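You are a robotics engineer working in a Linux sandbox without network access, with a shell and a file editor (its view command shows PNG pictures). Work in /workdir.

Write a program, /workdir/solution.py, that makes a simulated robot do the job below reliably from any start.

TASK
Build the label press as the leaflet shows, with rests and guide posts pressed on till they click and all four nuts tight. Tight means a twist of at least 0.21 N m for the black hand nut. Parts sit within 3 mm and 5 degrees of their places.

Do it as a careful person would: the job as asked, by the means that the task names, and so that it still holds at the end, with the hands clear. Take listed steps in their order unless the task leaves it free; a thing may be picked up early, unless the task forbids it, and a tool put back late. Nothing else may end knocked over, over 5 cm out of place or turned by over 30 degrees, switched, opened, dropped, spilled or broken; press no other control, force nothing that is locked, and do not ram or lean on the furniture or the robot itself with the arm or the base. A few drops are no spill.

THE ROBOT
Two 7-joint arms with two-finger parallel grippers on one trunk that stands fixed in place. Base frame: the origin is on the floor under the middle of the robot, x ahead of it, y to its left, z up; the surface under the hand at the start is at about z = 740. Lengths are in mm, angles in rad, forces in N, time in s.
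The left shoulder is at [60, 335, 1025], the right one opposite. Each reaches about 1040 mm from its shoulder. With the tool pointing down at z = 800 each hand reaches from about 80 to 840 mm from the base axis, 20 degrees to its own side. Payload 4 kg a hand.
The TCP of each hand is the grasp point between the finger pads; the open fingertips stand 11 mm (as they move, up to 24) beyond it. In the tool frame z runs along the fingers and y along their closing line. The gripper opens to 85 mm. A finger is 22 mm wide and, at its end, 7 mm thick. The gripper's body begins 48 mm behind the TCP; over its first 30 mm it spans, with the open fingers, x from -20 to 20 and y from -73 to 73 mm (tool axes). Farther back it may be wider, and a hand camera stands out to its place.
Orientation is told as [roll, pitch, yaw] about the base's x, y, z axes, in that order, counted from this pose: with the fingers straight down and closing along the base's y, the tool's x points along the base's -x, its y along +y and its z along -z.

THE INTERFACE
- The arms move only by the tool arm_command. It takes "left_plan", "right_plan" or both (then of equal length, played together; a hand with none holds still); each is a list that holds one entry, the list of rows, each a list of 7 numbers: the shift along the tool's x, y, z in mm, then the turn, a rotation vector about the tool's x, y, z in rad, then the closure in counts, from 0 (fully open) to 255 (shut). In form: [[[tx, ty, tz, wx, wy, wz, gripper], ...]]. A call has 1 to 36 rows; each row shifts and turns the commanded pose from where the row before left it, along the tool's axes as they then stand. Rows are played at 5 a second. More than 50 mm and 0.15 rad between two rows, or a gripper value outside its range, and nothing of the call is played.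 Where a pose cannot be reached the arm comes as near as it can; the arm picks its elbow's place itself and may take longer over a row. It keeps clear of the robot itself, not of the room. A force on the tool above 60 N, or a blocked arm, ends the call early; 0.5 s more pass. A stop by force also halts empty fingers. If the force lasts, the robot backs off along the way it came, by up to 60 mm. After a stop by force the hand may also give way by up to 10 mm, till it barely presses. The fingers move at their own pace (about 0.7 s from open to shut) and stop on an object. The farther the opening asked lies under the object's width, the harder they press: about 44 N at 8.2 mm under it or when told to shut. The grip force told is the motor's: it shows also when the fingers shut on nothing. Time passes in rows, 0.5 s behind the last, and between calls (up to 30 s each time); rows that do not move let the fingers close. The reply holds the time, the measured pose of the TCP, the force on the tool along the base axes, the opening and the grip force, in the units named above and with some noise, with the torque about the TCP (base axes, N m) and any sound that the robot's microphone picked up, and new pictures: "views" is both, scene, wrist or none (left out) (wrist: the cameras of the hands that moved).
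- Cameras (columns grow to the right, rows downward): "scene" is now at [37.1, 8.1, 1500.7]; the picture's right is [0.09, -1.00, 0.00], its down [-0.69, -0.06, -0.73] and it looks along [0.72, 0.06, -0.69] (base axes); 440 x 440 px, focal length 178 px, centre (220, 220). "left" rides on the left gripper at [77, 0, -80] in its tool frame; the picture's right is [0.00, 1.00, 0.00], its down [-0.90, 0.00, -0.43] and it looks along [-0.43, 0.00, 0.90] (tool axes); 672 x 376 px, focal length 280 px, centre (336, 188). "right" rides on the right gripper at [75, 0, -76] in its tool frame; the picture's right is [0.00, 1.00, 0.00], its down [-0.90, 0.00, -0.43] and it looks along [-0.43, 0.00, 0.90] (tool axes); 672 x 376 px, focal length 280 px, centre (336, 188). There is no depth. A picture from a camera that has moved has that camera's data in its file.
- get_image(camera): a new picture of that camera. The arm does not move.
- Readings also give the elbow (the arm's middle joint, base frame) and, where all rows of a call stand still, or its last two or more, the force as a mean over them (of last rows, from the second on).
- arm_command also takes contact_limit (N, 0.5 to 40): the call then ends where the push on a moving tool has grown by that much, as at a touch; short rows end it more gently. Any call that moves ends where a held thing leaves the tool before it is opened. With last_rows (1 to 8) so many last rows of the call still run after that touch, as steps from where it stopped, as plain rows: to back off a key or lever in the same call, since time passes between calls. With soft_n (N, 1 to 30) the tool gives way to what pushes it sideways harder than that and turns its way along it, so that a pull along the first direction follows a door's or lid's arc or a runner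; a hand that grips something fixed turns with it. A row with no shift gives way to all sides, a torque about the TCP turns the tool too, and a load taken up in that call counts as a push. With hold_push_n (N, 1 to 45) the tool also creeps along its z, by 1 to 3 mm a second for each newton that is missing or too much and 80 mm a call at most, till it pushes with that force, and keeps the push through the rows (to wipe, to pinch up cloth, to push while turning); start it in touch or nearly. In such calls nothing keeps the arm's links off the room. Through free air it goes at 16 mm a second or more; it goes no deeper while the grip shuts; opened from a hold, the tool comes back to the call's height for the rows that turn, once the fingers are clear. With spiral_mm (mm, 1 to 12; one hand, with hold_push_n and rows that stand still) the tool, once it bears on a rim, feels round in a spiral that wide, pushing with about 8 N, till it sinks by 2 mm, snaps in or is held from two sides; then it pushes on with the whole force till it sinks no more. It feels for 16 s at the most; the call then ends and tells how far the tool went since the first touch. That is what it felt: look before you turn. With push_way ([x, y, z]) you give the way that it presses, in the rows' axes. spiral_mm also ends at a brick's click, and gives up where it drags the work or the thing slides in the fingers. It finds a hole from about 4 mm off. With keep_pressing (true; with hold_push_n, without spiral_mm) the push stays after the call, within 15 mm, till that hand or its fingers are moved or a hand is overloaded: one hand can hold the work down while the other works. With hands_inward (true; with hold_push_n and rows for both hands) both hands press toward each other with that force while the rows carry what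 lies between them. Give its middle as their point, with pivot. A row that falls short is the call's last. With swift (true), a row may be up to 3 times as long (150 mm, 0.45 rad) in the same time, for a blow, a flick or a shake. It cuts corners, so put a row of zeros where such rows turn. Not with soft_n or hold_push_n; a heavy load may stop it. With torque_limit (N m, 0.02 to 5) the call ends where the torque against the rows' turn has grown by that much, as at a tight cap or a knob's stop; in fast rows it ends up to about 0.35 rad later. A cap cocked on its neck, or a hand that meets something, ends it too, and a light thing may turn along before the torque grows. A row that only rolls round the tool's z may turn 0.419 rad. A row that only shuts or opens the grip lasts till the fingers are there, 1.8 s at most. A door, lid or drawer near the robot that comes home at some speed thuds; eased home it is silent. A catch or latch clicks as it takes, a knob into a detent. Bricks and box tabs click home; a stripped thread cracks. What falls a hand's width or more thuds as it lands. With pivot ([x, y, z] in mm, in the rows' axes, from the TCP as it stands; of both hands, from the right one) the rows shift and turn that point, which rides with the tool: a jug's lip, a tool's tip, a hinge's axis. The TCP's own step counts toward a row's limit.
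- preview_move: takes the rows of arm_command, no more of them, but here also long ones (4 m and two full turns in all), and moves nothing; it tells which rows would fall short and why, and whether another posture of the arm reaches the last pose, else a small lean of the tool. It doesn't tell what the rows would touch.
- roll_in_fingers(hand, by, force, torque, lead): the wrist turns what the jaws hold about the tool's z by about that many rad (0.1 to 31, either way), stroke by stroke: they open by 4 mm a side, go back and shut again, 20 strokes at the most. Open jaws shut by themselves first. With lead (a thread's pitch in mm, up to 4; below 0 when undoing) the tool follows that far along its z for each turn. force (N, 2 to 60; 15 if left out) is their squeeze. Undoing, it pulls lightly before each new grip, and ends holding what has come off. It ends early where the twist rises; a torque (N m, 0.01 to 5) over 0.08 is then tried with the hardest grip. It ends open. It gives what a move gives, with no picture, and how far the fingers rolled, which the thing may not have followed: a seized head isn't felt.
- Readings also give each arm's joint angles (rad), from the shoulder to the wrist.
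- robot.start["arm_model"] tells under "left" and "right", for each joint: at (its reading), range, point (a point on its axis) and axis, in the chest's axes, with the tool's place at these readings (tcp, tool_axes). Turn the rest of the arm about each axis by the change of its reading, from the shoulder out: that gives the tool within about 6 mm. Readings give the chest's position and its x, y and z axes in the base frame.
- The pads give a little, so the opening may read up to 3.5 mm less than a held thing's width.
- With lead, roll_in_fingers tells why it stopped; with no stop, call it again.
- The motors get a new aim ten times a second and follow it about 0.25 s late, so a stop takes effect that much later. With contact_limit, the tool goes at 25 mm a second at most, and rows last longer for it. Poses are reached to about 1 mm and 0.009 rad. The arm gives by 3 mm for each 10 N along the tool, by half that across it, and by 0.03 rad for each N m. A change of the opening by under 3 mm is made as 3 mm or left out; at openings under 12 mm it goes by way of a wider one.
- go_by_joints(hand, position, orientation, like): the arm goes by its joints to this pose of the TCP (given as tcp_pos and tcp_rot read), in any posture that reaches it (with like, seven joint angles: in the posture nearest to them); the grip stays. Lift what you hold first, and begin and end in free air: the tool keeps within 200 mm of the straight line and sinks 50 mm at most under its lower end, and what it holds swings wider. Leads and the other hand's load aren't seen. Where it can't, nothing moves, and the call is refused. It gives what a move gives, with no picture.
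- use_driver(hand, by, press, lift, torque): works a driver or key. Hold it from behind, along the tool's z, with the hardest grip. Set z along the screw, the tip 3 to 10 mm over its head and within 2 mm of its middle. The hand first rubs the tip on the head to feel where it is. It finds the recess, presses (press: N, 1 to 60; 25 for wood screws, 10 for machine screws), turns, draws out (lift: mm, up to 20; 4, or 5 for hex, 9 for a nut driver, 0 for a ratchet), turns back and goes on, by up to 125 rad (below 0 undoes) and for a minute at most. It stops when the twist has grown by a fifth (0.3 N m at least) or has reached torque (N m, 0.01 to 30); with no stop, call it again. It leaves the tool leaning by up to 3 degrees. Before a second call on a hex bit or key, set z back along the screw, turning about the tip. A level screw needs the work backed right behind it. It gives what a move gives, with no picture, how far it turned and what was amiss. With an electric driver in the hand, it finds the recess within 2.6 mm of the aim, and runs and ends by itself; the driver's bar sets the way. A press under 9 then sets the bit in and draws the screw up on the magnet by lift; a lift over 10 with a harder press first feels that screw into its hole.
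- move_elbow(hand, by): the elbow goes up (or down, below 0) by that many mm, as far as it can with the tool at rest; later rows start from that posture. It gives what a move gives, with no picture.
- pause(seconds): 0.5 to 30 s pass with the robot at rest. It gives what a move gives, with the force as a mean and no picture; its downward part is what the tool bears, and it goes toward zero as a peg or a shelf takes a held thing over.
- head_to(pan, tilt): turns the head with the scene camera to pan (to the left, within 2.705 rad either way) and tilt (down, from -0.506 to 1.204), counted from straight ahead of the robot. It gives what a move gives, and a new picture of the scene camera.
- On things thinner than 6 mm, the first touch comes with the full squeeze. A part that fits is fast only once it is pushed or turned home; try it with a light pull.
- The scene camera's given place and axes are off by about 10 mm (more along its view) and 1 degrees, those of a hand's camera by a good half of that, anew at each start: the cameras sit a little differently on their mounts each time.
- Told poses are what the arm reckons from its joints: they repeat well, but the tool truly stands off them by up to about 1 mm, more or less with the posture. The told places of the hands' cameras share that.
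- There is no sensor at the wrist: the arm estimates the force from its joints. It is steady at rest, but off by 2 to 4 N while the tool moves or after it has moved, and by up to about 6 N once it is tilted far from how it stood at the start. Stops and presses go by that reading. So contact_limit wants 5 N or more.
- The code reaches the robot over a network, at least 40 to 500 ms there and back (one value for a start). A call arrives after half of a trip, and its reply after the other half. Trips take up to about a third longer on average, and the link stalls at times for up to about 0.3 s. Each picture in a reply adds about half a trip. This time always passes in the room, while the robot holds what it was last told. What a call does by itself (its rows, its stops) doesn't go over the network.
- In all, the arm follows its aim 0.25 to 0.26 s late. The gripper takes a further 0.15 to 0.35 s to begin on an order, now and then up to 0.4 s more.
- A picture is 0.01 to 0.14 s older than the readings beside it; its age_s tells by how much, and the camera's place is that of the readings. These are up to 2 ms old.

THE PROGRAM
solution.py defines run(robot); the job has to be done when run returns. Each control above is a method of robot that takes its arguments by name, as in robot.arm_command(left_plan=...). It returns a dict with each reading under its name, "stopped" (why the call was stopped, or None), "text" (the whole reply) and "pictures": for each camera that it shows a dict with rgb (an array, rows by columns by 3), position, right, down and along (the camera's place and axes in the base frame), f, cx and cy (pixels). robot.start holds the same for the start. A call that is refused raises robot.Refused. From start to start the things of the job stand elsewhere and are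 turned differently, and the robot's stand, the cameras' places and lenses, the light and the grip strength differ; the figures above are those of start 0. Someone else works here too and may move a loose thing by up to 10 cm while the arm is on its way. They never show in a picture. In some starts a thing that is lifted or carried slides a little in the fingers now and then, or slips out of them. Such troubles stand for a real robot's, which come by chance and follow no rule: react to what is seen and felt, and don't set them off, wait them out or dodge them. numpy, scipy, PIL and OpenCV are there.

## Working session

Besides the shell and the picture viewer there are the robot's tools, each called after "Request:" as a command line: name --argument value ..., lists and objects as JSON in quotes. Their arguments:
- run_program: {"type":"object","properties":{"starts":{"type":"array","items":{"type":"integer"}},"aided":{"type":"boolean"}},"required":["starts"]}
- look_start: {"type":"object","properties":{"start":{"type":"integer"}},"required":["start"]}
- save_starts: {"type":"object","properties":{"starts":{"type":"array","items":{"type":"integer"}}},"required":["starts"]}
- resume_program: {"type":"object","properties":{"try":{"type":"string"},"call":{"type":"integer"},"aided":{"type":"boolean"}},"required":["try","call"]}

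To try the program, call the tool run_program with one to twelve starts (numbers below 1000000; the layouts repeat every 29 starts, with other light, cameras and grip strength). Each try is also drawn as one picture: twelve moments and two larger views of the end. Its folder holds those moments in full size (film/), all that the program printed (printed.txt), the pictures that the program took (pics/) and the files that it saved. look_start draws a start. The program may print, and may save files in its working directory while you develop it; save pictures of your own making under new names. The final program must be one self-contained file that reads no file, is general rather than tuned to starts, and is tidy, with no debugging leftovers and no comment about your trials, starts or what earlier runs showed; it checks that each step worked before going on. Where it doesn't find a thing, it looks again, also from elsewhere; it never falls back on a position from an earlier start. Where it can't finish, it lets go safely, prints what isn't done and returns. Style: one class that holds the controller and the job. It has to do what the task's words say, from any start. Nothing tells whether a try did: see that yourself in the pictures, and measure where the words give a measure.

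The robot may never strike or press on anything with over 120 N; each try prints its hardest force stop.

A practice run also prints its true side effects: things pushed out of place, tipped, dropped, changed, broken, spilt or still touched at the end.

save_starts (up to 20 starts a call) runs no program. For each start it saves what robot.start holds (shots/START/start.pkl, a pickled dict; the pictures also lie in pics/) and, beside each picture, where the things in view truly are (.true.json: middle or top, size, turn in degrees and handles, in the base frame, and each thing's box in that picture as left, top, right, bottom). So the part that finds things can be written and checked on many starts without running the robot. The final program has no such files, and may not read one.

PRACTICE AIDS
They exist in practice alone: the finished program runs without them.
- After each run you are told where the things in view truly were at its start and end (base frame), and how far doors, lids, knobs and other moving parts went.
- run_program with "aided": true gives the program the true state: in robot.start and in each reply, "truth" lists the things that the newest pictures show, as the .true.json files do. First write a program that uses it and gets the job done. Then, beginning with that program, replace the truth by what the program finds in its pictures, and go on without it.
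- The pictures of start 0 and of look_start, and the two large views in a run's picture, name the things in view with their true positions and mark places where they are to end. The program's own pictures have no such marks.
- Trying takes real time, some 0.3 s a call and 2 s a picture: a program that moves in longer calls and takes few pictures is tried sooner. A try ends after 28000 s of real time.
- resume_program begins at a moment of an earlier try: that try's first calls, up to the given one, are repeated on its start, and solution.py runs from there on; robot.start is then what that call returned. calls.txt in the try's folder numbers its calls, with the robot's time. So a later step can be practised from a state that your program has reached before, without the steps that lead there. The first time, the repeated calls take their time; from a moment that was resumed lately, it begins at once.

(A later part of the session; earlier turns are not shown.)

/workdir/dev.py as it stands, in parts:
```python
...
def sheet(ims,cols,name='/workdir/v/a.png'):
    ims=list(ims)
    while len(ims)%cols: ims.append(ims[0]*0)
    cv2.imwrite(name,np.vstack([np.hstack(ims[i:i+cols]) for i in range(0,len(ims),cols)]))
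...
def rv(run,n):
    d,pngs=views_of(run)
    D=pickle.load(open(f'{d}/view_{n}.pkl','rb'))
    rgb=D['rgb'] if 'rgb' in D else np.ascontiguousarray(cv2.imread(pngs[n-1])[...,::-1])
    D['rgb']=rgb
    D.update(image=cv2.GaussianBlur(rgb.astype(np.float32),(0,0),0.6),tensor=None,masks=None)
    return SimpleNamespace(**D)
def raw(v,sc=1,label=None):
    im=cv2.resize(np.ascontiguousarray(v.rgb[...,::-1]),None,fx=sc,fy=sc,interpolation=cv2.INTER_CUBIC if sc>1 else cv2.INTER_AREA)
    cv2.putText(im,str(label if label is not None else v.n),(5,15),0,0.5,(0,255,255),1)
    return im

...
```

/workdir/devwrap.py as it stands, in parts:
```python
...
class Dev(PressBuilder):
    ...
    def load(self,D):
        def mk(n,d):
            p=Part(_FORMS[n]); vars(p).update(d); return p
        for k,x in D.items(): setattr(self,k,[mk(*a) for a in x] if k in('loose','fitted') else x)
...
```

```bash
cd /workdir && cat src/h_2_hands.py src/h_3_job.py devwrap.py t1.py mkres.py dev.py lg.sh
```

```text
    # ------------------------------------------------------------ picking up and setting down

    def obstacles(self, form, frame, but=None):
        """The points around a part's pose that the fingers might meet."""
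        points = points_of(self.things(but), frame[:3, 3], radius_of(form) + 70)
        return points[points[:, 2] > frame[2, 3] + 1]

    def plan(self, part, goal, leans=LEANS):
        """The best hand and grip to bring a part to the goal, or None."""
        here, there = (self.obstacles(part.form, frame, part) for frame in (part.frame, goal))
        best = None
        for hand in SIDE:
            for grip in part.form.grips:
                for lean in leans:
                    tool, width = grip_pose(grip, lean), grip[4]
                    drop, goal_turn = best_turn(hand, part.form, goal, tool, width + 8, there)
                    if drop == np.inf:
                        continue
                    for gap in (16, 9):
                        pick, turn = best_turn(hand, part.form, part.frame, tool, width + gap, here)
                        cost = pick + drop + 16 - gap + 8 * abs(lean - leans[0]) + 0.03 * width
                        if cost < (best.cost if best else np.inf):
                            best = SimpleNamespace(
                                cost=cost, part=part, hand=hand, width=width, opening=width + gap,
                                tool=tool, turn=flat(0, 0, 0, turn), goal_turn=flat(0, 0, 0, goal_turn))
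        return best

    def pick(self, plan):
        """Looks at the part from above and takes it; tells whether the hand now holds it."""
        hand, part = plan.hand, plan.part
        self.make_way_for(hand)
        self.closure[hand] = 0.0
        before = part.frame
        self.travel(hand, raised(part.frame @ plan.turn @ plan.tool, HOVER))
        view = self.look(hand)
        if part not in self.take_in(view):
            if part in self.loose:
                self.loose.remove(part)
                self.take_in(view)
            return False
        tool = part.frame @ plan.turn @ plan.tool
        if (norm((part.frame - before)[:3, 3]) > 12
                or awkwardness(hand, tool, plan.opening, self.obstacles(part.form, part.frame, part)) == np.inf):
            return False
        self.aim[hand] = view.tool
        self.closure[hand] = closure_for(plan.opening)
        self.move(hand, raised(tool, 40))
        self.aim[hand] = self.tool(hand)
        if not self.move(hand, tool, step=4, contact_limit=10):
            self.set_jaws(hand, plan.width - 9)
            if -6 < self.opening(hand) - plan.width < 2.5:
                plan.held = inverse(self.tool(hand)) @ part.frame @ plan.turn
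                self.loose.remove(part)
                return True
        self.let_go(hand, plan.opening)
        return False

    def let_go(self, hand, opening):
        self.set_jaws(hand, opening)
        self.move(hand, raised(self.aim[hand], HOVER))

    def bring(self, plan, frame):
        """Carries the held part to a pose, just high enough to pass over everything."""
        hand, form = plan.hand, plan.part.form
        goal = frame @ inverse(plan.held)
        now = self.aim[hand] @ plan.held
        extent = max(50, norm(carry(now, surface_of(form))[:, :2] - self.aim[hand][:2, 3]).max()) + 10
        things, top = self.things(), TABLE
        for share in np.linspace(0, 1, 12):
            points = points_of(things, between(self.aim[hand], goal, share)[:3, 3], extent)
            top = max(top, points[:, 2].max(initial=0))
        if self.travel(hand, goal, top + 15 + goal[2, 3] - frame[2, 3]):
            raise Trouble(f"the {form.name} was lost on the way")

    def see_held(self, view, plan):
        """Measures how the part sits in the fingers."""
        frame = view.tool @ plan.held
        about = flat(*frame[:3, 3], 0) @ flat(0, 0, 0, heading_of(view.tool))
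        about[:2, 3] = carry(view.tool, (0, 0, 15))[:2]
        size = radius_of(plan.part.form)
        spread = (2, 2, 0.7, 0.002, 0.002, 0.0006 * size)
        frame, share, _ = fit(view, plan.part.form, frame, spread, (), (6, 4, 3, 2, 1.5), about)
        if share < 0.6:
            raise Trouble(f"the {plan.part.form.name} is not in the fingers as it should be")
        plan.held = inverse(view.tool) @ frame
        return frame

    def line_up(self, plan, place, height):
        """Holds the part over its place on the board; gives the tool's pose with the part home."""
        hand = plan.hand
        for _ in range(3):
            view = self.look(hand)
            held = self.see_held(view, plan)
            board = self.see_board(view, [(plan.part.form, held)])
            seat = flat(*carry(board, place[:3, 3]), yaw_of(board @ place)) @ plan.goal_turn
            if plan.part.form.period == ROUND:
                seat = flat(*seat[:3, 3], yaw_of(held))
            tool = seat @ inverse(plan.held)
            self.aim[hand] = view.tool
            if norm((seat - held)[:2, 3]) < 3 and norm(turn_of(inverse(seat) @ held)) < 0.03:
                break
            self.move(hand, raised(tool, height))
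        return tool

    def lower(self, hand, tool, entry, limit=15):
        """Feels down to a tool pose from just over the entry height; gives what is left of the way."""
        self.move(hand, raised(tool, entry + 3), step=8)
        self.aim[hand] = self.tool(hand)
        self.move(hand, raised(tool, entry + 2), raised(tool, -1.5), step=1.5, contact_limit=limit)
        return self.tool(hand)[2, 3] - tool[2, 3]

    def feel(self, hand, force, width):
        """Presses straight down, feeling round for the hole."""
        down = -self.tool(hand)[2, :3]
        self.play({hand: [self.aim[hand]] * 5}, hold_push_n=force, spiral_mm=width, push_way=down.tolist())
        self.aim[hand] = self.tool(hand)

    def take(self, form, goal, leans=LEANS):
        """Picks up a part of this kind that can be set down at the goal; gives the plan."""
        for _ in range(8):
            if not self.lying(form):
                self.search_for(form)
            parts = self.lying(form)
            if not parts:
                raise Trouble(f"no {form.name} was found")
            plans = [plan for plan in (self.plan(part, goal, leans) for part in parts) if plan]
            if not plans:
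                self.hand_across(parts, goal, leans)
                continue
            plan = min(plans, key=lambda plan: plan.cost)
            if self.pick(plan):
                return plan
        raise Trouble(f"the {form.name} could not be picked up")

    def free_spots(self, part, near, keep_clear=()):
        """Poses on the table with room around them for a part, the nearest first."""
        things = self.things(but=part) + list(keep_clear)
        spots = [flat(x, y, TABLE, yaw) for x in range(545, 860, 25) for y in range(-500, 501, 25)
                 for yaw in np.arange(0, part.form.period - 0.01, QUARTER)]
        for spot in sorted(spots, key=lambda spot: norm((spot - near)[:2, 3])):
            points = carry(spot, surface_of(part.form)[::5])
            if points[:, 0].min() > TABLE_AREA[0] + 20 and all(
                    distance_to(*thing, points) > 35 for thing in things):
                yield spot

    def set_aside(self, part, spot):
        """Moves a loose part to a spot on the table; tells whether there was a way to try."""
        plan = self.plan(part, spot)
        if plan and self.pick(plan):
            spot = spot @ plan.goal_turn
            self.bring(plan, raised(spot, 15))
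            self.see_held(self.look(plan.hand), plan)
            self.lower(plan.hand, spot @ inverse(plan.held), 3)
            part.frame = spot
            self.loose.append(part)
            self.let_go(plan.hand, plan.opening)
        return plan is not None

    def hand_across(self, parts, goal, leans):
        """Moves one of the parts to a spot from which it can be brought to the goal."""
        for part in sorted(parts, key=lambda part: norm((part.frame - goal)[:2, 3])):
            for spot in self.free_spots(part, goal):
                if self.plan(Part(part.form, spot), goal, leans) and self.set_aside(part, spot):
                    return
        raise Trouble(f"no {parts[0].form.name} can be reached")

    # ------------------------------------------------------------ the job

    def fit_part(self, form, place, entry, click=False):
        place = pose(place)
        plan = self.take(form, self.board @ place)
        hand = plan.hand
        self.bring(plan, raised(self.board @ place @ plan.goal_turn, entry + 12))
        for _ in range(4):
            tool = self.line_up(plan, place, entry + 12)
            left = self.lower(hand, tool, entry)
            if click or left > 2:
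                self.feel(hand, 35 if click else 12, 3)
                left = self.tool(hand)[2, 3] - tool[2, 3]
                self.note("felt", left)
            if left < 2:
                break
            self.move(hand, raised(tool, entry + 12), step=8)
        else:
            raise Trouble(f"the {form.name} would not go on")
        self.let_go(hand, plan.width + 8)
        self.check(hand, form, place)

    def check(self, hand, form, place):
        self.set_jaws(hand, 85)
        view = self.look(hand)
        board = self.see_board(view, [(form, self.board @ place)])
        frame, share, _ = fit(view, form, board @ place, (2, 2, 2, 0.02, 0.02, 0.02), self.things())
        self.fitted.append(Part(form, place=place))
        self.note("check", form.name, share, (inverse(board @ place) @ frame)[:3, 3], np.degrees(turn_of(inverse(board @ place) @ frame)))

    def screw_on(self, place, entry):
        place = pose(place)
        plan = self.take(NUT, self.board @ raised(place, entry), (0.0,))
        hand = plan.hand
        self.bring(plan, raised(self.board @ place @ plan.goal_turn, entry + 12))
        tool = self.line_up(plan, place, entry + 12)
        left = self.lower(hand, raised(tool, entry - 7), 7, 7)
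        if left > 5:
            self.feel(hand, 8, 3)
        for _ in range(4):
            stopped = self.call("roll_in_fingers", hand=hand, by=31, lead=1.25, torque=0.42)
            self.note("rolled; left", self.tool(hand)[2, 3] - tool[2, 3])
            self.aim[hand] = self.tool(hand)
            if stopped:
                break
        self.let_go(hand, plan.width + 8)
        self.check(hand, NUT, place)

    def handle(self, hand, goal):
        """How a hand holds the board by a guide post or its bare pin: pose on the board, width."""
        place = pose((-70, 105.5 * SIDE[hand], 0))
        grips = [(0, 0, 2.5, 0, 10)] if self.missing(POST) + len(self.lying(POST)) else POST.grips
        points = carry(inverse(self.board), self.obstacles(POST, self.board @ place))
        points = points[norm(points[:, :2] - place[:2, 3]) > 11]
        holds = [place @ flat(0, 0, 0, turn) @ grip_pose(grip, lean)
                 for grip in grips for lean in LEANS[:2] for turn in np.arange(-8, 9) * ROUND]
        costs = [sum(awkwardness(hand, board @ hold, 33, carry(board, points))
                     for board in (self.board, goal)) for hold in holds]
        if min(costs) == np.inf:
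            raise Trouble("the board cannot be reached")
        return holds[np.argmin(costs)], grips[0][4]

    def slide_board(self, goal):
        """Slides the board over the table with both hands."""
        for hand in SIDE:
            hold, width = self.handle(hand, goal)
            self.closure[hand] = 0.0
            self.travel(hand, raised(self.board @ hold, HOVER))
            view = self.look(hand)
            tool = self.see_board(view) @ hold
            self.aim[hand] = view.tool
            self.closure[hand] = closure_for(width + 14)
            self.move(hand, raised(tool, 40))
            self.aim[hand] = self.tool(hand)
            if self.move(hand, tool, step=4, contact_limit=10):
                raise Trouble("the board cannot be gripped")
        self.closure = {hand: closure_for(width - 9) for hand in SIDE}
        self.play({hand: [self.aim[hand]] for hand in SIDE})
        count = int(norm((goal - self.board)[:3, 3]) / 8 + abs(yaw_of(goal) - yaw_of(self.board)) / 0.04)
        stopped = self.play({hand: [board @ inverse(self.board) @ self.aim[hand]
                                    for _, board in self.lane(goal, count + 2)] for hand in SIDE})
        self.board = goal
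        self.closure = {hand: closure_for(width + 14) for hand in SIDE}
        self.play({hand: [self.aim[hand]] for hand in SIDE})
        self.play({hand: way(self.aim[hand], raised(self.aim[hand], HOVER), 42) for hand in SIDE})
        if stopped:
            raise Trouble("the board got stuck")

    def lane(self, goal, count=6):
        """The board on its way to the goal, as things."""
        return [(BOARD, flat(*(self.board + share * (goal - self.board))[:3, 3],
                             (1 - share) * yaw_of(self.board) + share * yaw_of(goal)))
                for share in np.linspace(0, 1, count)]

    def in_the_way(self, goal):
        """The loose parts that the board would meet, or come to stand too close to."""
        lane = self.lane(goal)
        return [part for part in self.loose if any(
            distance_to(*thing, carry(part.frame, surface_of(part.form))) < room
            for thing, room in zip(lane, (0, 6, 6, 6, 6, 25)))]

    def move_board(self, goals):
        for _ in range(8):
            goal = min(goals, key=lambda goal: len(self.in_the_way(goal)))
            parts = self.in_the_way(goal)
            if not parts:
                return self.slide_board(goal)
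            if not any(self.set_aside(parts[0], spot) for spot in self.free_spots(parts[0], parts[0].frame, self.lane(goal))):
                break
        raise Trouble("the board's way could not be cleared")

    def draw_board_near(self):
        self.board_home = self.board
        self.move_board([flat(602, y, BOARD_TOP) for y in (0, 10, -10, 20, -20)])

    def steps(self):
        steps = [("getting ready", self.get_ready), ("survey", self.survey), ("draw", self.draw_board_near),
                 ("platen", lambda: self.fit_part(PLATEN, (-30, 0, 0), 6.5))]
        for s in (1, -1):
            steps.append(("rest", lambda s=s: self.fit_part(REST, (-95, 60 * s, 0), 6.5, True)))
        for s in (1, -1):
            steps.append(("post", lambda s=s: self.fit_part(POST, (-70, 105.5 * s, 0), 14, True)))
        for s in (1, -1):
            steps.append(("block", lambda s=s: self.fit_part(BLOCK, (85, 112 * s, 0), 45.5)))
        steps.append(("bar", lambda: self.fit_part(BAR, (73, 0, 14), 8)))
        for s in (1, -1):
            steps.append(("top", lambda s=s: self.fit_part(TOP, (85, 112 * s, 20), 25.5)))
        for s in (-1, 1):
            steps.append(("nut", lambda s=s: self.screw_on((106, 112 * s, 34), 11.5)))
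        steps.append(("screen", lambda: self.fit_part(SCREEN, (-27.9, 0, 10), 25)))
        steps.append(("strip", lambda: self.fit_part(STRIP, (68, 0, 27.5), 22.5)))
        for s in (-1, 1):
            steps.append(("nut", lambda s=s: self.screw_on((68, 55 * s, 37), 13)))
        return steps

    def note(self, *a):
        pass


# ================= development wrapper
import pickle as _pk, time as _time, os as _os, traceback as _tb
np.set_printoptions(precision=2,suppress=True,linewidth=200)
_FORMS={f.name:f for f in PARTS}
def _fmt(a):
    if isinstance(a,(float,np.floating)): return '%.2f'%a
    if isinstance(a,np.ndarray) and a.shape==(4,4): return '<%.1f %.1f %.1f | %.1f %.1f %.1f>'%(*a[:3,3],*np.degrees(Rotation.from_matrix(a[:3,:3]).as_euler('xyz')))
    return str(a)
class Dev(PressBuilder):
    nview=0; ncall=0; KEEP=('aim','closure','mount','offset','board','board_home','nview','ncall')
    def note(self,*a):
        with open('log.txt','a') as f: f.write(' '.join(_fmt(x) for x in a)+'\n')
    def say(self,*a):
        self.note(*a); print(' '.join(_fmt(x) for x in a))
    def call(self,control,**k):
        s=super().call(control,**k); r=self.reading; self.ncall+=1
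        hands=[h for h in SIDE if h+'_plan' in k or k.get('hand')==h] or list(SIDE)
        extra=[l for l in r['text'].split('\n') if not l.startswith(('left_','right_','chest','head','time_s','left joints','right joints'))]
        for h in hands:
            T=self.tool(h); n=len(k[h+'_plan'][0]) if h+'_plan' in k else control
            e=np.degrees(turn_of(T@inverse(self.aim[h])))
            self.note(f"  #{self.ncall} {r['time_s']} {h[0]} {n} {np.round(T[:3,3],1)} hd {np.degrees(heading_of(T)):.0f} err {np.round((T-self.aim[h])[:3,3],1)} {np.round(e,1)} F {r[h+'_force']} T {r[h+'_torque']} op {r[h+'_opening']}/{r[h+'_gripper_force']}",' '.join(extra)[:700])
        return s
    def look(self,hand):
        v=super().look(hand); self.ncall+=1; self.nview+=1; v.n=self.nview; v.hand=hand; v.call=self.ncall
        _pk.dump(dict({k:x for k,x in vars(v).items() if k not in('image','tensor','masks')},rgb=self._rgb,board=self.board,world=[(p.form.name,p.frame) for p in self.loose],fitted=[(p.form.name,p.place) for p in self.fitted],held=getattr(self,'_held',None)),open(f'view_{self.nview}.pkl','wb'))
        self.note(f"  #{self.ncall} view {self.nview} {hand}")
        return v
    def take_in(self,view):
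        was=list(self.loose); seen=super().take_in(view)
        new=[p for p in self.loose if p not in was]; gone=[p for p in was if p not in self.loose]
        if new or gone: self.note('  take_in new',[(p.form.name.split()[-1],p.frame[:2,3].round().tolist()) for p in new],'gone',[(p.form.name.split()[-1],p.frame[:2,3].round().tolist()) for p in gone])
        return seen
    def pick(self,plan):
        t=plan.part.frame@plan.turn@plan.tool
        self.note('pick',plan.part.form.name,plan.part.frame,plan.hand,'cost',plan.cost,'w',plan.width,plan.opening,'hd %.0f lean %.0f'%(np.degrees(heading_of(t)),180-np.degrees(tilt_of(t))))
        ok=super().pick(plan); self.note('picked',ok)
        if ok: self._held=(plan.part.form.name,plan.held)
        return ok
    def see_held(self,view,plan):
        was=view.tool@plan.held
        _pk.dump((plan.part.form.name,was),open(f'held_{view.n}.pkl','wb'))
        f=super().see_held(view,plan); H=flat(*was[:3,3],heading_of(view.tool))
        self.note('  held',f,'moved',(inverse(H)@f)[:3,3],np.degrees(H[:3,:3].T@turn_of(f@inverse(was))))
        return f
    def see_board(self,view,*a,**k):
        f=super().see_board(view,*a,**k); self.note('  board',f); return f
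    def lower(self,hand,tool,*a,**k):
        left=super().lower(hand,tool,*a,**k); self.note('  lowered: left',left,'off',(self.tool(hand)-tool)[:2,3]); return left
    def save(self,i):
        D={k:getattr(self,k) for k in self.KEEP if hasattr(self,k)}
        D['loose']=[(p.form.name,{k:x for k,x in vars(p).items() if k!='form'}) for p in self.loose]; D['fitted']=[(p.form.name,{k:x for k,x in vars(p).items() if k!='form'}) for p in self.fitted]
        _pk.dump(D,open(f'state_{i}.pkl','wb'))
    def load(self,D):
        def mk(n,d):
            p=Part(_FORMS[n]); vars(p).update(d); return p
        for k,x in D.items(): setattr(self,k,[mk(*a) for a in x] if k in('loose','fitted') else x)
    def go(self,first=0,last=99):
        for i,(name,step) in enumerate(self.steps()):
            if first<=i<=last:
                self.save(i); self.note('=== step',i,name,'after call',self.ncall,'t',self.reading['time_s'])
                try: step()
                except Exception as e:
                    self.say('FAILED step',i,name,repr(e)); self.note(_tb.format_exc()); return False
        self.save(min(last,i)+1); self.say('done; calls',self.ncall,'t',self.reading['time_s']); return True
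class _Spy:
    def __init__(self,robot): self._r=robot
    def __getattr__(self,k): return getattr(self._r,k)
    def get_image(self,camera):
        r=self._r.get_image(camera=camera); self.owner._rgb=r['pictures'][camera]['rgb']; return r
def dev(robot,state=None):
    spy=_Spy(robot)
    if state is not None:
        import base64
        D=_pk.loads(base64.b64decode(state))
        st=dict(robot.start); st['pictures']={h:dict(position=[0,0,0],right=[1,0,0],down=[0,1,0],along=[0,0,1]) for h in SIDE}; spy.start=st
    b=Dev(spy); spy.owner=b
    if state is not None: b.load(D)
    return b
def run(robot):
    dev(robot).go(0,6)
# usage: mkres.py RUN STEP [LAST]  -> t_res.py with the state embedded; prints the call to resume from
import sys,base64,pickle
run,i=sys.argv[1],int(sys.argv[2]); last=sys.argv[3] if len(sys.argv)>3 else 99
raw=open(f'/workdir/runs/{run}/state_{i}.pkl','rb').read()
body=open(sys.argv[4]).read() if len(sys.argv)>4 else f'    b.go({i},{last})\n'
open('/workdir/t_res.py','w').write(f"def run(robot):\n    b=dev(robot,{base64.b64encode(raw)!r})\n"+body)
print('resume',run,'call',pickle.loads(raw)['ncall'])
import pickle,os
for f in ['a_geom','b_shapes','c_parts','d_fit','e_find']:
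    if os.path.exists(f'/workdir/src/{f}.py'): exec(compile(open(f'/workdir/src/{f}.py').read(),f,'exec'))
np.set_printoptions(precision=2,suppress=True,linewidth=170)
R0=np.diag([-1.,1.,-1.])
def campose(pic):
    R=np.array([pic['right'],pic['down'],pic['along']]).T; u,_,vt=np.linalg.svd(R); return pose(pic['position'],u@vt)
def toolpose(last,hand): return pose(last[hand+'_tcp_pos'],Rotation.from_euler('xyz',last[hand+'_tcp_rot']).as_matrix()@R0)
def mount(hand,start=0):
    st=pickle.load(open(f'/workdir/shots/{start}/start.pkl','rb')); return inverse(toolpose(st,hand))@campose(st['pictures'][hand])
def mkview(pic,last,hand,fix=np.eye(4)):
    R=np.array([pic['right'],pic['down'],pic['along']]).T; u,_,vt=np.linalg.svd(R)
    told=pose(pic['position'],u@vt)
    tool=toolpose(last,hand) if hand+'_tcp_pos' in last else told@inverse(mount(hand))
    return SimpleNamespace(rgb=pic['rgb'],image=cv2.GaussianBlur(pic['rgb'].astype(np.float32),(0,0),0.6),told=told,camera=told@fix,f=pic['f'],centre=np.array([pic['cx'],pic['cy']])-0.5,tool=tool,opening=last.get(hand+'_opening',85),grain=4.0,hand=hand,tensor=None,masks=None)
def lv(d,n,hand,fix=np.eye(4)):
    p=pickle.load(open(f'/workdir/runs/{d}/pic_{n}.pkl','rb')); return mkview(p['pic'],p['last'],hand,fix)
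def draw(view,items,sc=2,others=(),crop=None,grip=False):
    im=cv2.resize(np.ascontiguousarray(view.rgb[...,::-1]),None,fx=sc,fy=sc,interpolation=cv2.INTER_CUBIC)
    allp=[]
    for form,frame in items:
        m=match_edges(view,form,frame,others,1.5)
        if not len(m.points): continue
        px=project(view,carry(frame,m.points)); allp.append(px)
        for p,w,o in zip(px,m.weights,m.offsets):
            cv2.circle(im,tuple(((p+0.5)*sc*16-8).astype(int)),16,(255,0,255) if w>0 and abs(o)<1 else (0,0,255),-1,cv2.LINE_AA,4)
    if grip:
        for b in gripper_shape(view.opening).boxes[1:]:
            e=np.vstack([rectangle(*b[:4],b[4],step=1),rectangle(*b[:4],b[5],step=1),uprights(*b,step=1)])
            for p in project(view,carry(view.tool,e[:,:3])):
                if abs(p).max()<2000: cv2.circle(im,tuple(((p+0.5)*sc).astype(int)),0,(0,255,255),-1)
    if crop and allp:
        p=np.vstack(allp)*sc; c=(p.min(0)+p.max(0))/2; r=max(p.max(0)-p.min(0))/2+15
        M=np.array([[crop/2/r,0,crop/2-c[0]*crop/2/r],[0,crop/2/r,crop/2-c[1]*crop/2/r]])
        im=cv2.warpAffine(im,M,(crop,crop),flags=cv2.INTER_LINEAR)
    elif crop: im=np.zeros((crop,crop,3),np.uint8)
    return im
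def sheet(ims,cols,name='/workdir/v/a.png'):
    ims=list(ims)
    while len(ims)%cols: ims.append(ims[0]*0)
    cv2.imwrite(name,np.vstack([np.hstack(ims[i:i+cols]) for i in range(0,len(ims),cols)]))
_line=line
def frozen(build):
    """keeps the sample counts of the first build"""
    counts=[]
    def run(D):
        global line
        i=[0]
        def ln(a,b,weight=1.0,painted=False,step=3.0):
            if i[0]>=len(counts): counts.append(len(_line(a,b,weight,painted,step)))
            n=counts[i[0]]; i[0]+=1
            return _line(a,b,weight,painted,norm(np.array(b,float)-a)/n)
        line=ln
        try: return build(D)
        finally: line=_line
    return run

import glob,json
def views_of(run):
    d=f'/workdir/runs/{run}'
    pngs=[p for p in sorted(glob.glob(d+'/pics/*.png')) if not os.path.basename(p).startswith('000_')]
    return d,pngs
def rv(run,n):
    d,pngs=views_of(run)
    D=pickle.load(open(f'{d}/view_{n}.pkl','rb'))
    rgb=D['rgb'] if 'rgb' in D else np.ascontiguousarray(cv2.imread(pngs[n-1])[...,::-1])
    D['rgb']=rgb
    D.update(image=cv2.GaussianBlur(rgb.astype(np.float32),(0,0),0.6),tensor=None,masks=None)
    return SimpleNamespace(**D)
def raw(v,sc=1,label=None):
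    im=cv2.resize(np.ascontiguousarray(v.rgb[...,::-1]),None,fx=sc,fy=sc,interpolation=cv2.INTER_CUBIC if sc>1 else cv2.INTER_AREA)
    cv2.putText(im,str(label if label is not None else v.n),(5,15),0,0.5,(0,255,255),1)
    return im

def offline(run,i):
    """the controller with a saved state and no robot"""
    G={}; exec(compile(open('/workdir/solution.py').read(),'solution.py','exec'),G)
    b=G['Dev'].__new__(G['Dev']); b.load(pickle.load(open(f'/workdir/runs/{run}/state_{i}.pkl','rb'))); b.note=lambda *a: print(*[G['_fmt'](x) for x in a])
    return SimpleNamespace(**G),b
FORMS={f.name:f for f in PARTS}
def zoom(v,point,r,size=400,items=()):
    c=project(v,np.array(point,float)); k=size/2/r
    M=np.array([[k,0,size/2-k*c[0]],[0,k,size/2-k*c[1]]])
    im=cv2.warpAffine(np.ascontiguousarray(v.rgb[...,::-1]),M,(size,size),flags=cv2.INTER_CUBIC)
    for form,F in items:
        e,px,n=visible_edges(v,form,F)
        for p in px: cv2.circle(im,tuple(((p*k+M[:,2])*16).astype(int)),14,(255,255,0),-1,cv2.LINE_AA,4)
    cv2.putText(im,str(v.n),(5,15),0,0.5,(0,255,255),1)
    return im
def held_of(run,n):
    name,F=pickle.load(open(f'/workdir/runs/{run}/held_{n}.pkl','rb')); return FORMS[name],F
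#!/bin/bash
# compact log: lg.sh RUN  (drops plain moves)
sed -e "s/the force on the tool changed by as much as was asked; the commanded pose now lies on the row's line, as far along as the tool got/CONTACT/" -e 's/ T \[[^]]*\]//' /workdir/runs/$1/log.txt | grep -v '^    \|^  File\|^Traceback'
```

```bash
cd /workdir && ls runs; ls runs/014_start0 | head -50; ./lg.sh 014_start0 | cut -c1-260 | tail -70
```

```text
002_start1
004_start0
005_start0
006_start0
007_start0
007_start13
007_start17
007_start20
007_start27
007_start8
008_start0
009_start0
010_start0
011_start0
012_start0
013_start0
014_start0
calls.txt
film
film.png
held_69.pkl
held_71.pkl
log.txt
pics
printed.txt
solution.py
state_14.pkl
state_15.pkl
view_100.pkl
view_101.pkl
view_68.pkl
view_69.pkl
view_70.pkl
view_71.pkl
view_72.pkl
view_73.pkl
view_74.pkl
view_75.pkl
view_76.pkl
view_77.pkl
view_78.pkl
view_79.pkl
view_80.pkl
view_81.pkl
view_82.pkl
view_83.pkl
view_84.pkl
view_85.pkl
view_86.pkl
view_87.pkl
view_88.pkl
view_89.pkl
view_90.pkl
view_91.pkl
view_92.pkl
view_93.pkl
view_94.pkl
view_95.pkl
view_96.pkl
view_97.pkl
view_98.pkl
view_99.pkl
picked False
  #286 1016.8 l 14 [586.3 181.3 936. ] hd 0 err [-0.8  0.6 -0.1] [ 0.2 -0.1  0.2] F [0.3, -1.8, -1.0] op 85.1/0.1 
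  #287 view 78 left
  #288 1020.2 l 9 [586.7 401.7 936.3] hd -0 err [-0.4  1.   0.2] [ 0.1 -0.1 -0. ] F [1.2, -2.2, 0.0] op 85.1/0.1 
  #289 view 79 left
  #290 1023.3 l 8 [767.  450.9 936.7] hd 0 err [-0.1  0.2  0.6] [ 0.1 -0.   0. ] F [1.0, -1.1, -1.1] op 85.1/0.1 
  #291 view 80 left
  take_in new [('screen', [759.0, 325.0])] gone []
pick printing screen <758.9 324.8 739.8 | 0.0 0.0 2.3> left cost 2.73 w 20 36 hd 2 lean 25
  #292 1026.6 l 8 [775.9 410.7 846.6] hd 2 err [0.  0.1 1.1] [-0.1  0.  -0.2] F [1.1, -2.3, 0.1] op 85.1/0.1 
  #293 view 81 left
picked False
  #294 1031.2 l 14 [585.6 180.5 936. ] hd -0 err [-1.5 -0.2 -0.1] [-0.  -0.2 -0.1] F [1.9, -2.5, -2.0] op 85.1/0.1 
  #295 view 82 left
  #296 1034.5 l 9 [585.7 400.8 936.4] hd -0 err [-1.4  0.1  0.3] [-0.  -0.1 -0.1] F [0.9, -2.3, -0.4] op 85.1/0.0 
  #297 view 83 left
  #298 1037.4 l 8 [766.4 450.  937.1] hd -0 err [-0.7 -0.7  1. ] [-0.  -0.1 -0.1] F [0.5, -1.9, 1.4] op 85.1/0.0 
  #299 view 84 left
  take_in new [('screen', [759.0, 325.0])] gone []
pick printing screen <758.6 325.1 739.8 | 0.0 0.0 2.3> left cost 2.73 w 20 36 hd 2 lean 25
  #300 1040.8 l 8 [774.8 411.  846.2] hd 2 err [-0.8  0.2  0.7] [ 0.3  0.1 -0.3] F [1.5, -1.4, 0.2] op 85.1/0.1 
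  #301 view 85 left
picked False
  #302 1045.3 l 14 [585.9 180.8 936.4] hd -0 err [-1.2  0.1  0.3] [ 0.2 -0.2 -0.2] F [1.3, -1.4, -0.5] op 85.1/0.1 
  #303 view 86 left
  #304 1048.6 l 9 [586.2 400.5 936.4] hd -0 err [-0.9 -0.2  0.3] [ 0.2 -0.2 -0.2] F [1.7, -0.9, -0.7] op 85.1/0.0 
  #305 view 87 left
  #306 1051.7 l 8 [766.  450.1 937.3] hd -0 err [-1.1 -0.6  1.2] [ 0.2 -0.2 -0.2] F [0.1, -2.5, 0.0] op 85.1/0.1 
  #307 view 88 left
  take_in new [('screen', [759.0, 325.0])] gone []
pick printing screen <758.6 324.8 739.8 | 0.0 0.0 2.3> left cost 2.73 w 20 36 hd 2 lean 25
  #308 1054.9 l 8 [774.2 410.7 846.3] hd 2 err [-1.4  0.1  0.8] [ 0.  -0.1 -0.4] F [1.3, -1.8, 0.4] op 85.1/0.1 
  #309 view 89 left
picked False
  #310 1059.3 l 14 [585.1 180.5 936.7] hd -0 err [-2.  -0.2  0.6] [-0.  -0.3 -0.1] F [1.2, -0.7, -1.1] op 85.1/0.1 
  #311 view 90 left
  #312 1062.5 l 9 [586.  400.3 937. ] hd 0 err [-1.1 -0.4  0.9] [ 0.  -0.2  0. ] F [1.2, -1.2, -1.0] op 85.1/0.1 
  #313 view 91 left
  #314 1065.5 l 8 [765.7 450.2 937.6] hd 0 err [-1.4 -0.5  1.5] [0.1 0.  0. ] F [1.2, -1.0, -0.3] op 85.1/0.1 
  #315 view 92 left
  take_in new [('screen', [759.0, 325.0])] gone []
pick printing screen <758.8 325.0 739.8 | 0.0 0.0 2.3> left cost 2.73 w 20 36 hd 2 lean 25
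  #316 1068.8 l 8 [774.4 410.6 846.5] hd 2 err [-1.4 -0.1  1. ] [ 0.4  0.1 -0. ] F [0.8, -2.5, 0.8] op 85.1/0.1 
  #317 view 93 left
picked False
  #318 1073.4 l 14 [585.2 180.4 936.6] hd 0 err [-1.9 -0.3  0.5] [0.1 0.  0.1] F [1.0, -1.8, -0.7] op 85.1/0.0 
  #319 view 94 left
  #320 1076.8 l 9 [585.6 400.2 937.4] hd 0 err [-1.5 -0.5  1.3] [0.1 0.1 0.3] F [1.6, -2.6, -0.7] op 85.1/0.1 
  #321 view 95 left
  #322 1079.8 l 8 [765.6 450.1 937.5] hd 0 err [-1.5 -0.6  1.4] [0.1 0.1 0.3] F [-1.2, -1.7, -0.6] op 85.1/0.0 
  #323 view 96 left
  take_in new [('screen', [759.0, 325.0])] gone []
pick printing screen <758.8 324.8 739.9 | 0.0 0.0 2.4> left cost 2.73 w 20 36 hd 2 lean 25
  #324 1083.0 l 8 [774.2 410.2 846.7] hd 2 err [-1.6 -0.3  1.1] [ 0.3 -0.1  0.1] F [1.4, -0.9, -0.3] op 85.1/0.0 
  #325 view 97 left
picked False
  #326 1087.6 l 14 [584.8 180.3 936.4] hd -0 err [-2.3 -0.4  0.3] [ 0.4 -0.2 -0. ] F [0.0, -2.0, 0.2] op 85.1/0.0 
  #327 view 98 left
  #328 1090.8 l 9 [584.7 400.  937.7] hd -0 err [-2.4 -0.7  1.6] [ 0.3 -0.1 -0.1] F [0.2, -1.4, 0.1] op 85.1/0.0 
  #329 view 99 left
  #330 1093.9 l 8 [765.  449.4 937.8] hd -0 err [-2.1 -1.3  1.7] [ 0.3 -0.1 -0.1] F [-1.3, -0.6, -1.1] op 85.1/0.1 
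  #331 view 100 left
  take_in new [('screen', [759.0, 325.0])] gone []
pick printing screen <758.8 325.0 739.8 | 0.0 0.0 2.4> left cost 2.73 w 20 36 hd 2 lean 25
  #332 1097.2 l 8 [772.9 410.1 846.4] hd 2 err [-2.8 -0.7  0.9] [ 0.1  0.1 -0.1] F [0.8, -2.0, 0.3] op 85.1/0.3 
  #333 view 101 left
picked False
FAILED step 15 screen Trouble('the printing screen could not be picked up')
<run_path>.Trouble: the printing screen could not be picked up
```

View /workdir/start0/pics/000_scene.png

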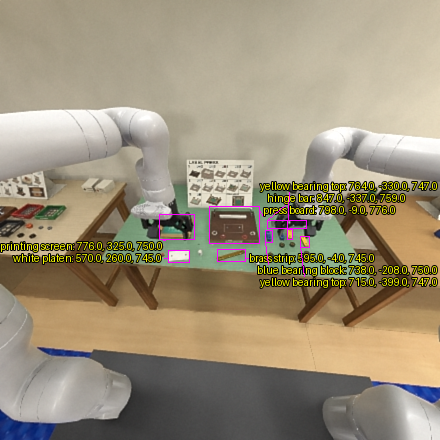

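```bash
cd /workdir && ls v | head -80; python3 -c "
from dev import *
vs=[rv('014_start0',n) for n in (100,101,72,71)]
sheet([raw(v) for v in vs],2)
"
```

```text
a.png
```

View /workdir/v/a.png

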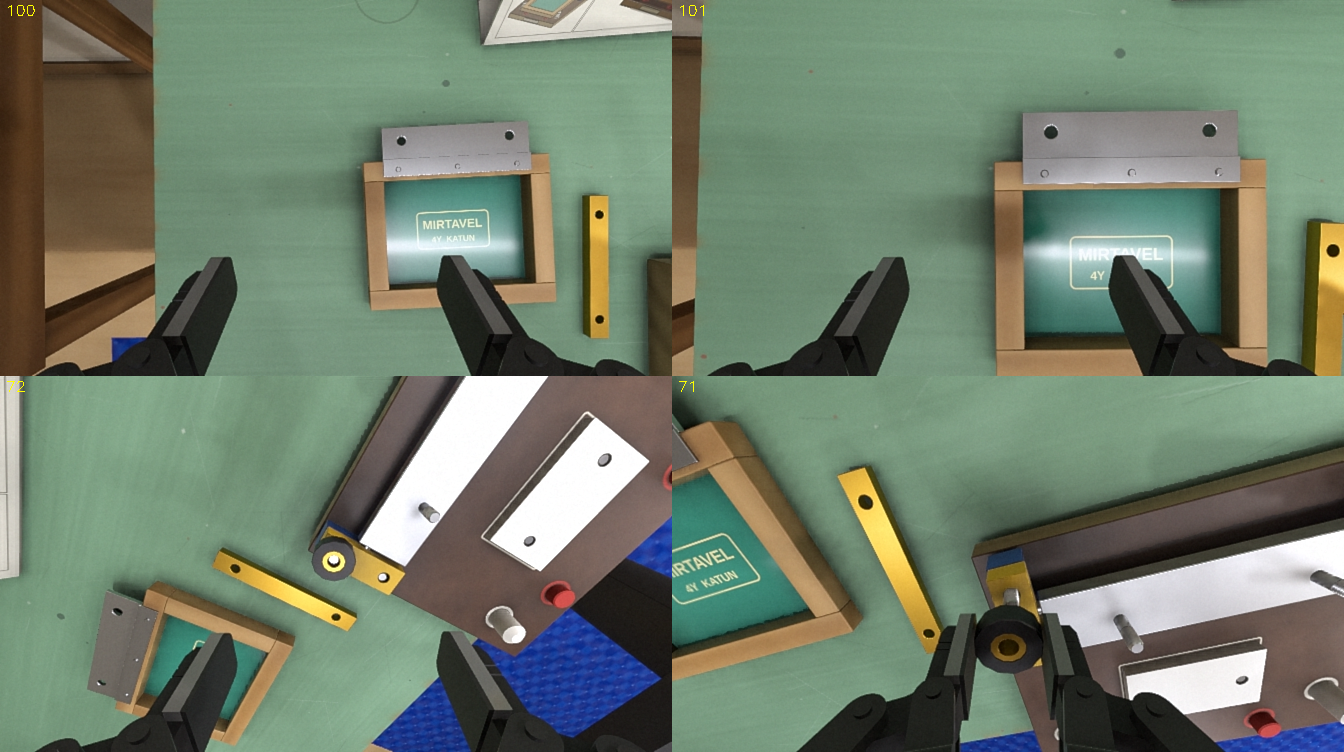

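```bash
cd /workdir && for r in 008 009 010 011 014; do ./lg.sh ${r}_start0 | awk '/^===|^check|felt|lowered|  held|board share|rolled/' | cut -c1-330; done; python3 -c "
import pickle
s=pickle.load(open('shots/0/start.pkl','rb')); print(list(s)); print(s['arm_model']['left'])"
```

```text
=== step 0 getting ready after call 0 t 0.00
=== step 1 survey after call 2 t 14.90
=== step 2 platen after call 35 t 83.10
=== step 2 draw after call 35 t 83.40
  held <722.5 175.0 754.9 | -1.4 0.1 -90.6> moved [ 0.66 -0.27 -0.39] [ 0.05  1.77 -0.31]
  lowered: left -0.78 off [ 0.8  -0.39]
  held <545.1 -198.9 754.8 | 0.1 -0.0 -45.0> moved [-0.27 -0.51 -0.24] [-0.   -0.01  0.  ]
  lowered: left -0.35 off [ 1.13 -0.66]
=== step 3 platen after call 70 t 164.10
  held <575.7 -20.9 784.2 | 1.5 0.8 -179.8> moved [ 0.31 -0.08 -0.27] [ 0.25 -1.35  0.16]
  held <579.4 -19.8 783.5 | -2.7 -0.4 -179.7> moved [ 0.73 -0.2   0.33] [ 0.01  2.73 -0.3 ]
  held <579.3 -18.5 783.7 | -0.5 -0.1 -179.7> moved [ 0.03 -0.03  0.09] [-0.01  0.32  0.05]
  lowered: left 9.96 off [0.6  0.58]
  held <580.3 -18.7 782.5 | -0.2 -0.1 -179.6> moved [ 0.11 -0.02  0.14] [-0.03  0.25  0.03]
  lowered: left 1.62 off [-0.25 -1.12]
check white platen 0.91 [0.91 0.67 0.59] [ 0.51 -0.15 -0.07]
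=== step 4 rest after call 92 t 200.80
  held <513.2 41.5 783.3 | 0.1 -0.2 -29.5> moved [-1.   -0.53  0.03] [0.   0.02 0.  ]
  lowered: left 6.78 off [ 0.28 -1.  ]
  held <515.3 42.1 783.8 | 0.1 0.4 -29.5> moved [-0.03 -0.09  0.14] [0.   0.02 0.  ]
  lowered: left 7.15 off [-0.03 -0.85]
  held <515.2 41.6 783.3 | 0.3 0.0 -29.6> moved [0.04 0.05 0.12] [-0.    0.02 -0.  ]
  lowered: left 6.23 off [ 0.03 -0.42]
  held <515.1 40.9 784.1 | 0.3 0.1 -29.6> moved [-0.   -0.07  0.1 ] [-0.    0.01  0.  ]
  lowered: left 5.28 off [-0.77 -0.64]
=== step 4 rest after call 92 t 201.10
  held <514.8 41.7 784.0 | -0.1 -0.4 -29.3> moved [-0.45  1.32 -0.19] [ 0.  0. -0.]
  lowered: left 1.39 off [ 0.63 -0.02]
felt -0.01
check red rubber rest 0.65 [-1.42  0.01  0.72] [ 0.07 -0.04 -0.  ]
=== step 5 rest after call 106 t 238.00
  held <514.8 -77.4 782.8 | -0.0 0.4 -44.3> moved [-1.6   0.86  0.01] [-0. -0. -0.]
  lowered: left 6.34 off [ 0.46 -0.93]
felt -0.06
check red rubber rest 0.65 [-1.4   1.19  0.04] [-0.   -0.03 -0.  ]
=== step 6 post after call 120 t 267.60
  held <538.9 88.0 791.6 | -0.2 -0.5 45.2> moved [ 0.32  1.21 -0.14] [-0.01  0.   -0.  ]
  held <535.5 87.7 791.4 | 0.1 -0.1 45.2> moved [ 0.04  0.24 -0.12] [ 0. -0. -0.]
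  lowered: left 1.20 off [0.21 0.14]
felt -0.30
check white guide post 0.94 [-0.26  0.23  0.3 ] [ 0.7   0.88 -0.  ]
=== step 7 post after call 137 t 315.40
  held <539.3 -124.0 791.7 | 0.2 -0.1 -44.0> moved [-0.42  0.73  0.12] [-0.01 -0.02  0.  ]
  lowered: left 2.14 off [ 0.02 -0.24]
felt 0.24
check white guide post 0.91 [-0.34  0.53  0.3 ] [0.46 0.62 0.  ]
=== step 8 block after call 152 t 354.40
  held <693.0 94.5 823.5 | -0.3 -0.1 0.2> moved [ 0.13  0.61 -0.81] [-0.    0.01  0.01]
  held <689.9 95.0 821.3 | 0.3 0.5 0.3> moved [-0.38 -0.16 -0.35] [-0.   -0.    0.04]
  lowered: left 0.22 off [1.63 0.17]
check blue bearing block 1.00 [1.25 0.22 0.01] [ 0.01  0.09 -0.01]
=== step 9 block after call 168 t 391.70
  held <691.5 -128.0 822.9 | -0.3 -0.1 1.0> moved [-0.54 -0.06 -0.29] [-0.   -0.01  0.49]
  lowered: left 1.29 off [ 1.14 -0.07]
check blue bearing block 0.99 [1.09 0.06 0.38] [-0.06 -0.09 -0.81]
=== step 10 bar after call 181 t 422.40
  held <678.9 -16.4 798.8 | 0.2 -0.1 -0.2> moved [ 0.03  0.7  -0.69] [-0.   -0.05 -0.42]
  lowered: left 0.06 off [-0.14 -0.3 ]
check hinge bar 0.94 [ 0.17 -0.15 -0.32] [ 0.33 -1.01  0.  ]
=== step 11 top after call 194 t 448.10
  held <690.6 96.1 821.1 | -0.3 0.1 0.3> moved [ 0.02  0.04 -0.01] [ 0.   -0.    0.11]
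  held <696.8 88.8 824.2 | 0.2 -0.4 0.6> moved [ 0.26 -0.06  0.03] [0.   0.   0.24]
=== step 11 top after call 194 t 448.30
  held <690.7 95.7 823.1 | 0.2 0.1 0.5> moved [ 0.39  0.56 -0.6 ] [-0.   -0.02  0.01]
  board share 0.82 177.00
  lowered: left -1.11 off [ 0.77 -0.84]
  board share 0.72 334.00
check yellow bearing top 0.93 [ 0.86 -0.32 -0.64] [ 0.1  -0.07 -0.  ]
=== step 12 top after call 207 t 476.60
  held <690.4 -127.1 821.0 | -0.2 -0.1 0.1> moved [ 0.55  0.47 -0.75] [-0.   -0.01 -0.44]
  board share 0.84 671.50
  lowered: left -0.59 off [-0.13  0.01]
  board share 0.77 709.30
check yellow bearing top 0.94 [0.7  0.13 0.33] [-0.04  0.04 -0.05]
=== step 13 nut after call 220 t 507.50
  held <711.2 -127.6 823.6 | 0.3 -0.2 15.6> moved [-0.29  0.61 -0.4 ] [ 0.   -0.01 -0.  ]
  board share 0.69 593.20
  lowered: left -1.23 off [ 0.04 -0.55]
  #230 561.8 r roll_in_fingers [ 714.  -128.8  835.6] hd 16 err [ 0.1 -0.8  0.2] [ 0.5 -0.  -0.2] F [-0.5, 1.6, -1.9] op 43.9/0.2 fingers rolled: 6.283 strokes: 4
rolled; left 6.17
  #232 597.5 r roll_in_fingers [ 713.6 -128.9  835.8] hd 16 err [-0.4 -0.1  0.2] [-0.   0.3  0.3] F [-1.1, 0.2, -0.9] op 43.9/0.0 fingers rolled: 6.283 strokes: 4
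rolled; left 6.37
  #234 632.4 r roll_in_fingers [ 714.1 -128.7  835.4] hd 16 err [ 0.5  0.2 -0.4] [ 0.  -0.1 -0.3] F [-0.7, 0.8, -1.0] op 43.9/0.1 fingers rolled: 6.283 strokes: 4
rolled; left 5.97
  #236 667.5 r roll_in_fingers [ 713.8 -128.8  835.5] hd 16 err [-0.3 -0.1  0.1] [-0.1 -0.1  0.1] F [-0.3, 0.8, -1.0] op 43.9/0.1 fingers rolled: 6.283 strokes: 4
rolled; left 6.07
  #238 701.4 r roll_in_fingers [ 714.  -128.9  834.1] hd 16 err [ 0.2 -0.1 -1.4] [0.6 0.5 0.5] F [0.2, 0.6, -1.7] op 43.9/0.1 fingers rolled: 6.283 strokes: 4
rolled; left 4.67
  #240 734.9 r roll_in_fingers [ 713.7 -129.4  833.5] hd 16 err [-0.3 -0.5 -0.6] [ 0.6  0.4 -0. ] F [-0.4, 0.0, -1.3] op 43.9/0.1 fingers rolled: 6.283 strokes: 4
rolled; left 4.07
  #242 748.1 r roll_in_fingers [ 713.8 -129.2  833.5] hd -5 err [0.1 0.2 0. ] [ -0.3   0.9 -21.4] F [0.0, 1.0, -2.9] op 43.9/0.0 fingers rolled: 0.192 strokes: 2 stopped: the twist at the wrist rose to the torque asked for
rolled; left 4.07
  board share 0.78 895.50
check black hand nut 0.89 [-0.42  0.21 -1.67] [-0.02 -0.33 -0.  ]
=== step 14 nut after call 247 t 753.40
  held <594.9 173.5 754.9 | -0.0 -0.1 -14.8> moved [ 0.43  0.16 -0.39] [ 0.01  0.   -0.  ]
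  lowered: left -0.54 off [ 0.21 -0.02]
  held <712.2 97.3 823.3 | 0.1 0.1 -14.5> moved [ 0.32  1.35 -0.16] [-0.01 -0.01  0.  ]
  board share 0.70 546.90
  lowered: left 4.11 off [0.48 0.69]
  #269 861.6 l roll_in_fingers [712.6  95.3 833.5] hd -175 err [-0.1  0.2 -1.6] [  -0.2   -0.1 -160.1] F [-0.9, -0.5, -0.3] op 44.9/0.2 fingers rolled: 15.359 strokes: 6
rolled; left 7.01
  #270 922.4 l roll_in_fingers [712.4  94.9 832.5] hd 175 err [-0.2 -0.4 -1. ] [  0.9  -0.7 -10.6] F [-0.9, 0.7, 1.1] op 44.9/0.1 fingers rolled: 12.741 strokes: 5
rolled; left 6.01
  #271 988.9 l roll_in_fingers [713.   94.5 831.6] hd -60 err [ 0.6 -0.4 -0.9] [ -0.9  -1.5 125.7] F [0.9, -0.6, 0.6] op 45.3/0.1 fingers rolled: 9.879 strokes: 6 stopped: the twist at the wrist rose to the torque asked for
rolled; left 5.11
  board share 0.74 740.70
check black hand nut 0.93 [0.42 0.72 0.33] [-0.17  0.04 -0.  ]
=== step 15 screen after call 275 t 993.80
['stopped', 'text', 'time_s', 'left_tcp_pos', 'left_tcp_rot', 'left_force', 'left_torque', 'left_opening', 'left_gripper_force', 'left_joint angles', 'left_elbow', 'right_tcp_pos', 'right_tcp_rot', 'right_force', 'right_torque', 'right_opening', 'right_gripper_force', 'right_joint angles', 'right_elbow', 'chest position', 'chest axes', 'head pan, tilt', 'pictures', 'arm_model']
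{'at': [-0.0473, 0.2049, -0.50475, 1.55456, 0.10088, 1.40726, 2.67646], 'range': [[-3.05433, 3.05433], [-2.19911, 2.19911], [-3.05433, 3.05433], [0.03491, 2.53073], [-3.05433, 3.05433], [-2.04204, 2.04204], [-3.05433, 3.05433]], 'point': [[60.0, 330.0, -128.4], [59.7, 335.4, 0.0], [102.2, 343.8, 206.0], [142.2, 340.1, 412.6], [323.3, 242.2, 379.4], [416.7, 195.1, 362.2], [416.7, 195.1, 194.7]], 'axis': [[0.0, 0.0, -1.0], [-0.0473, 0.9989, 0.0], [0.2033, 0.0096, 0.9791], [0.4316, 0.8967, -0.0984], [0.882, -0.4424, -0.1623], [0.4484, 0.8938, 0.0009], [0.0008, 0.0006, -1.0]], 'slides': [False, False, False, False, False, False, False], 'tcp': [416.9, 195.2, 52.7], 'tool_axes': [[-1.0, -0.0001, -0.0008], [-0.0001, 1.0, 0.0006], [0.0008, 0.0006, -1.0]]}
```

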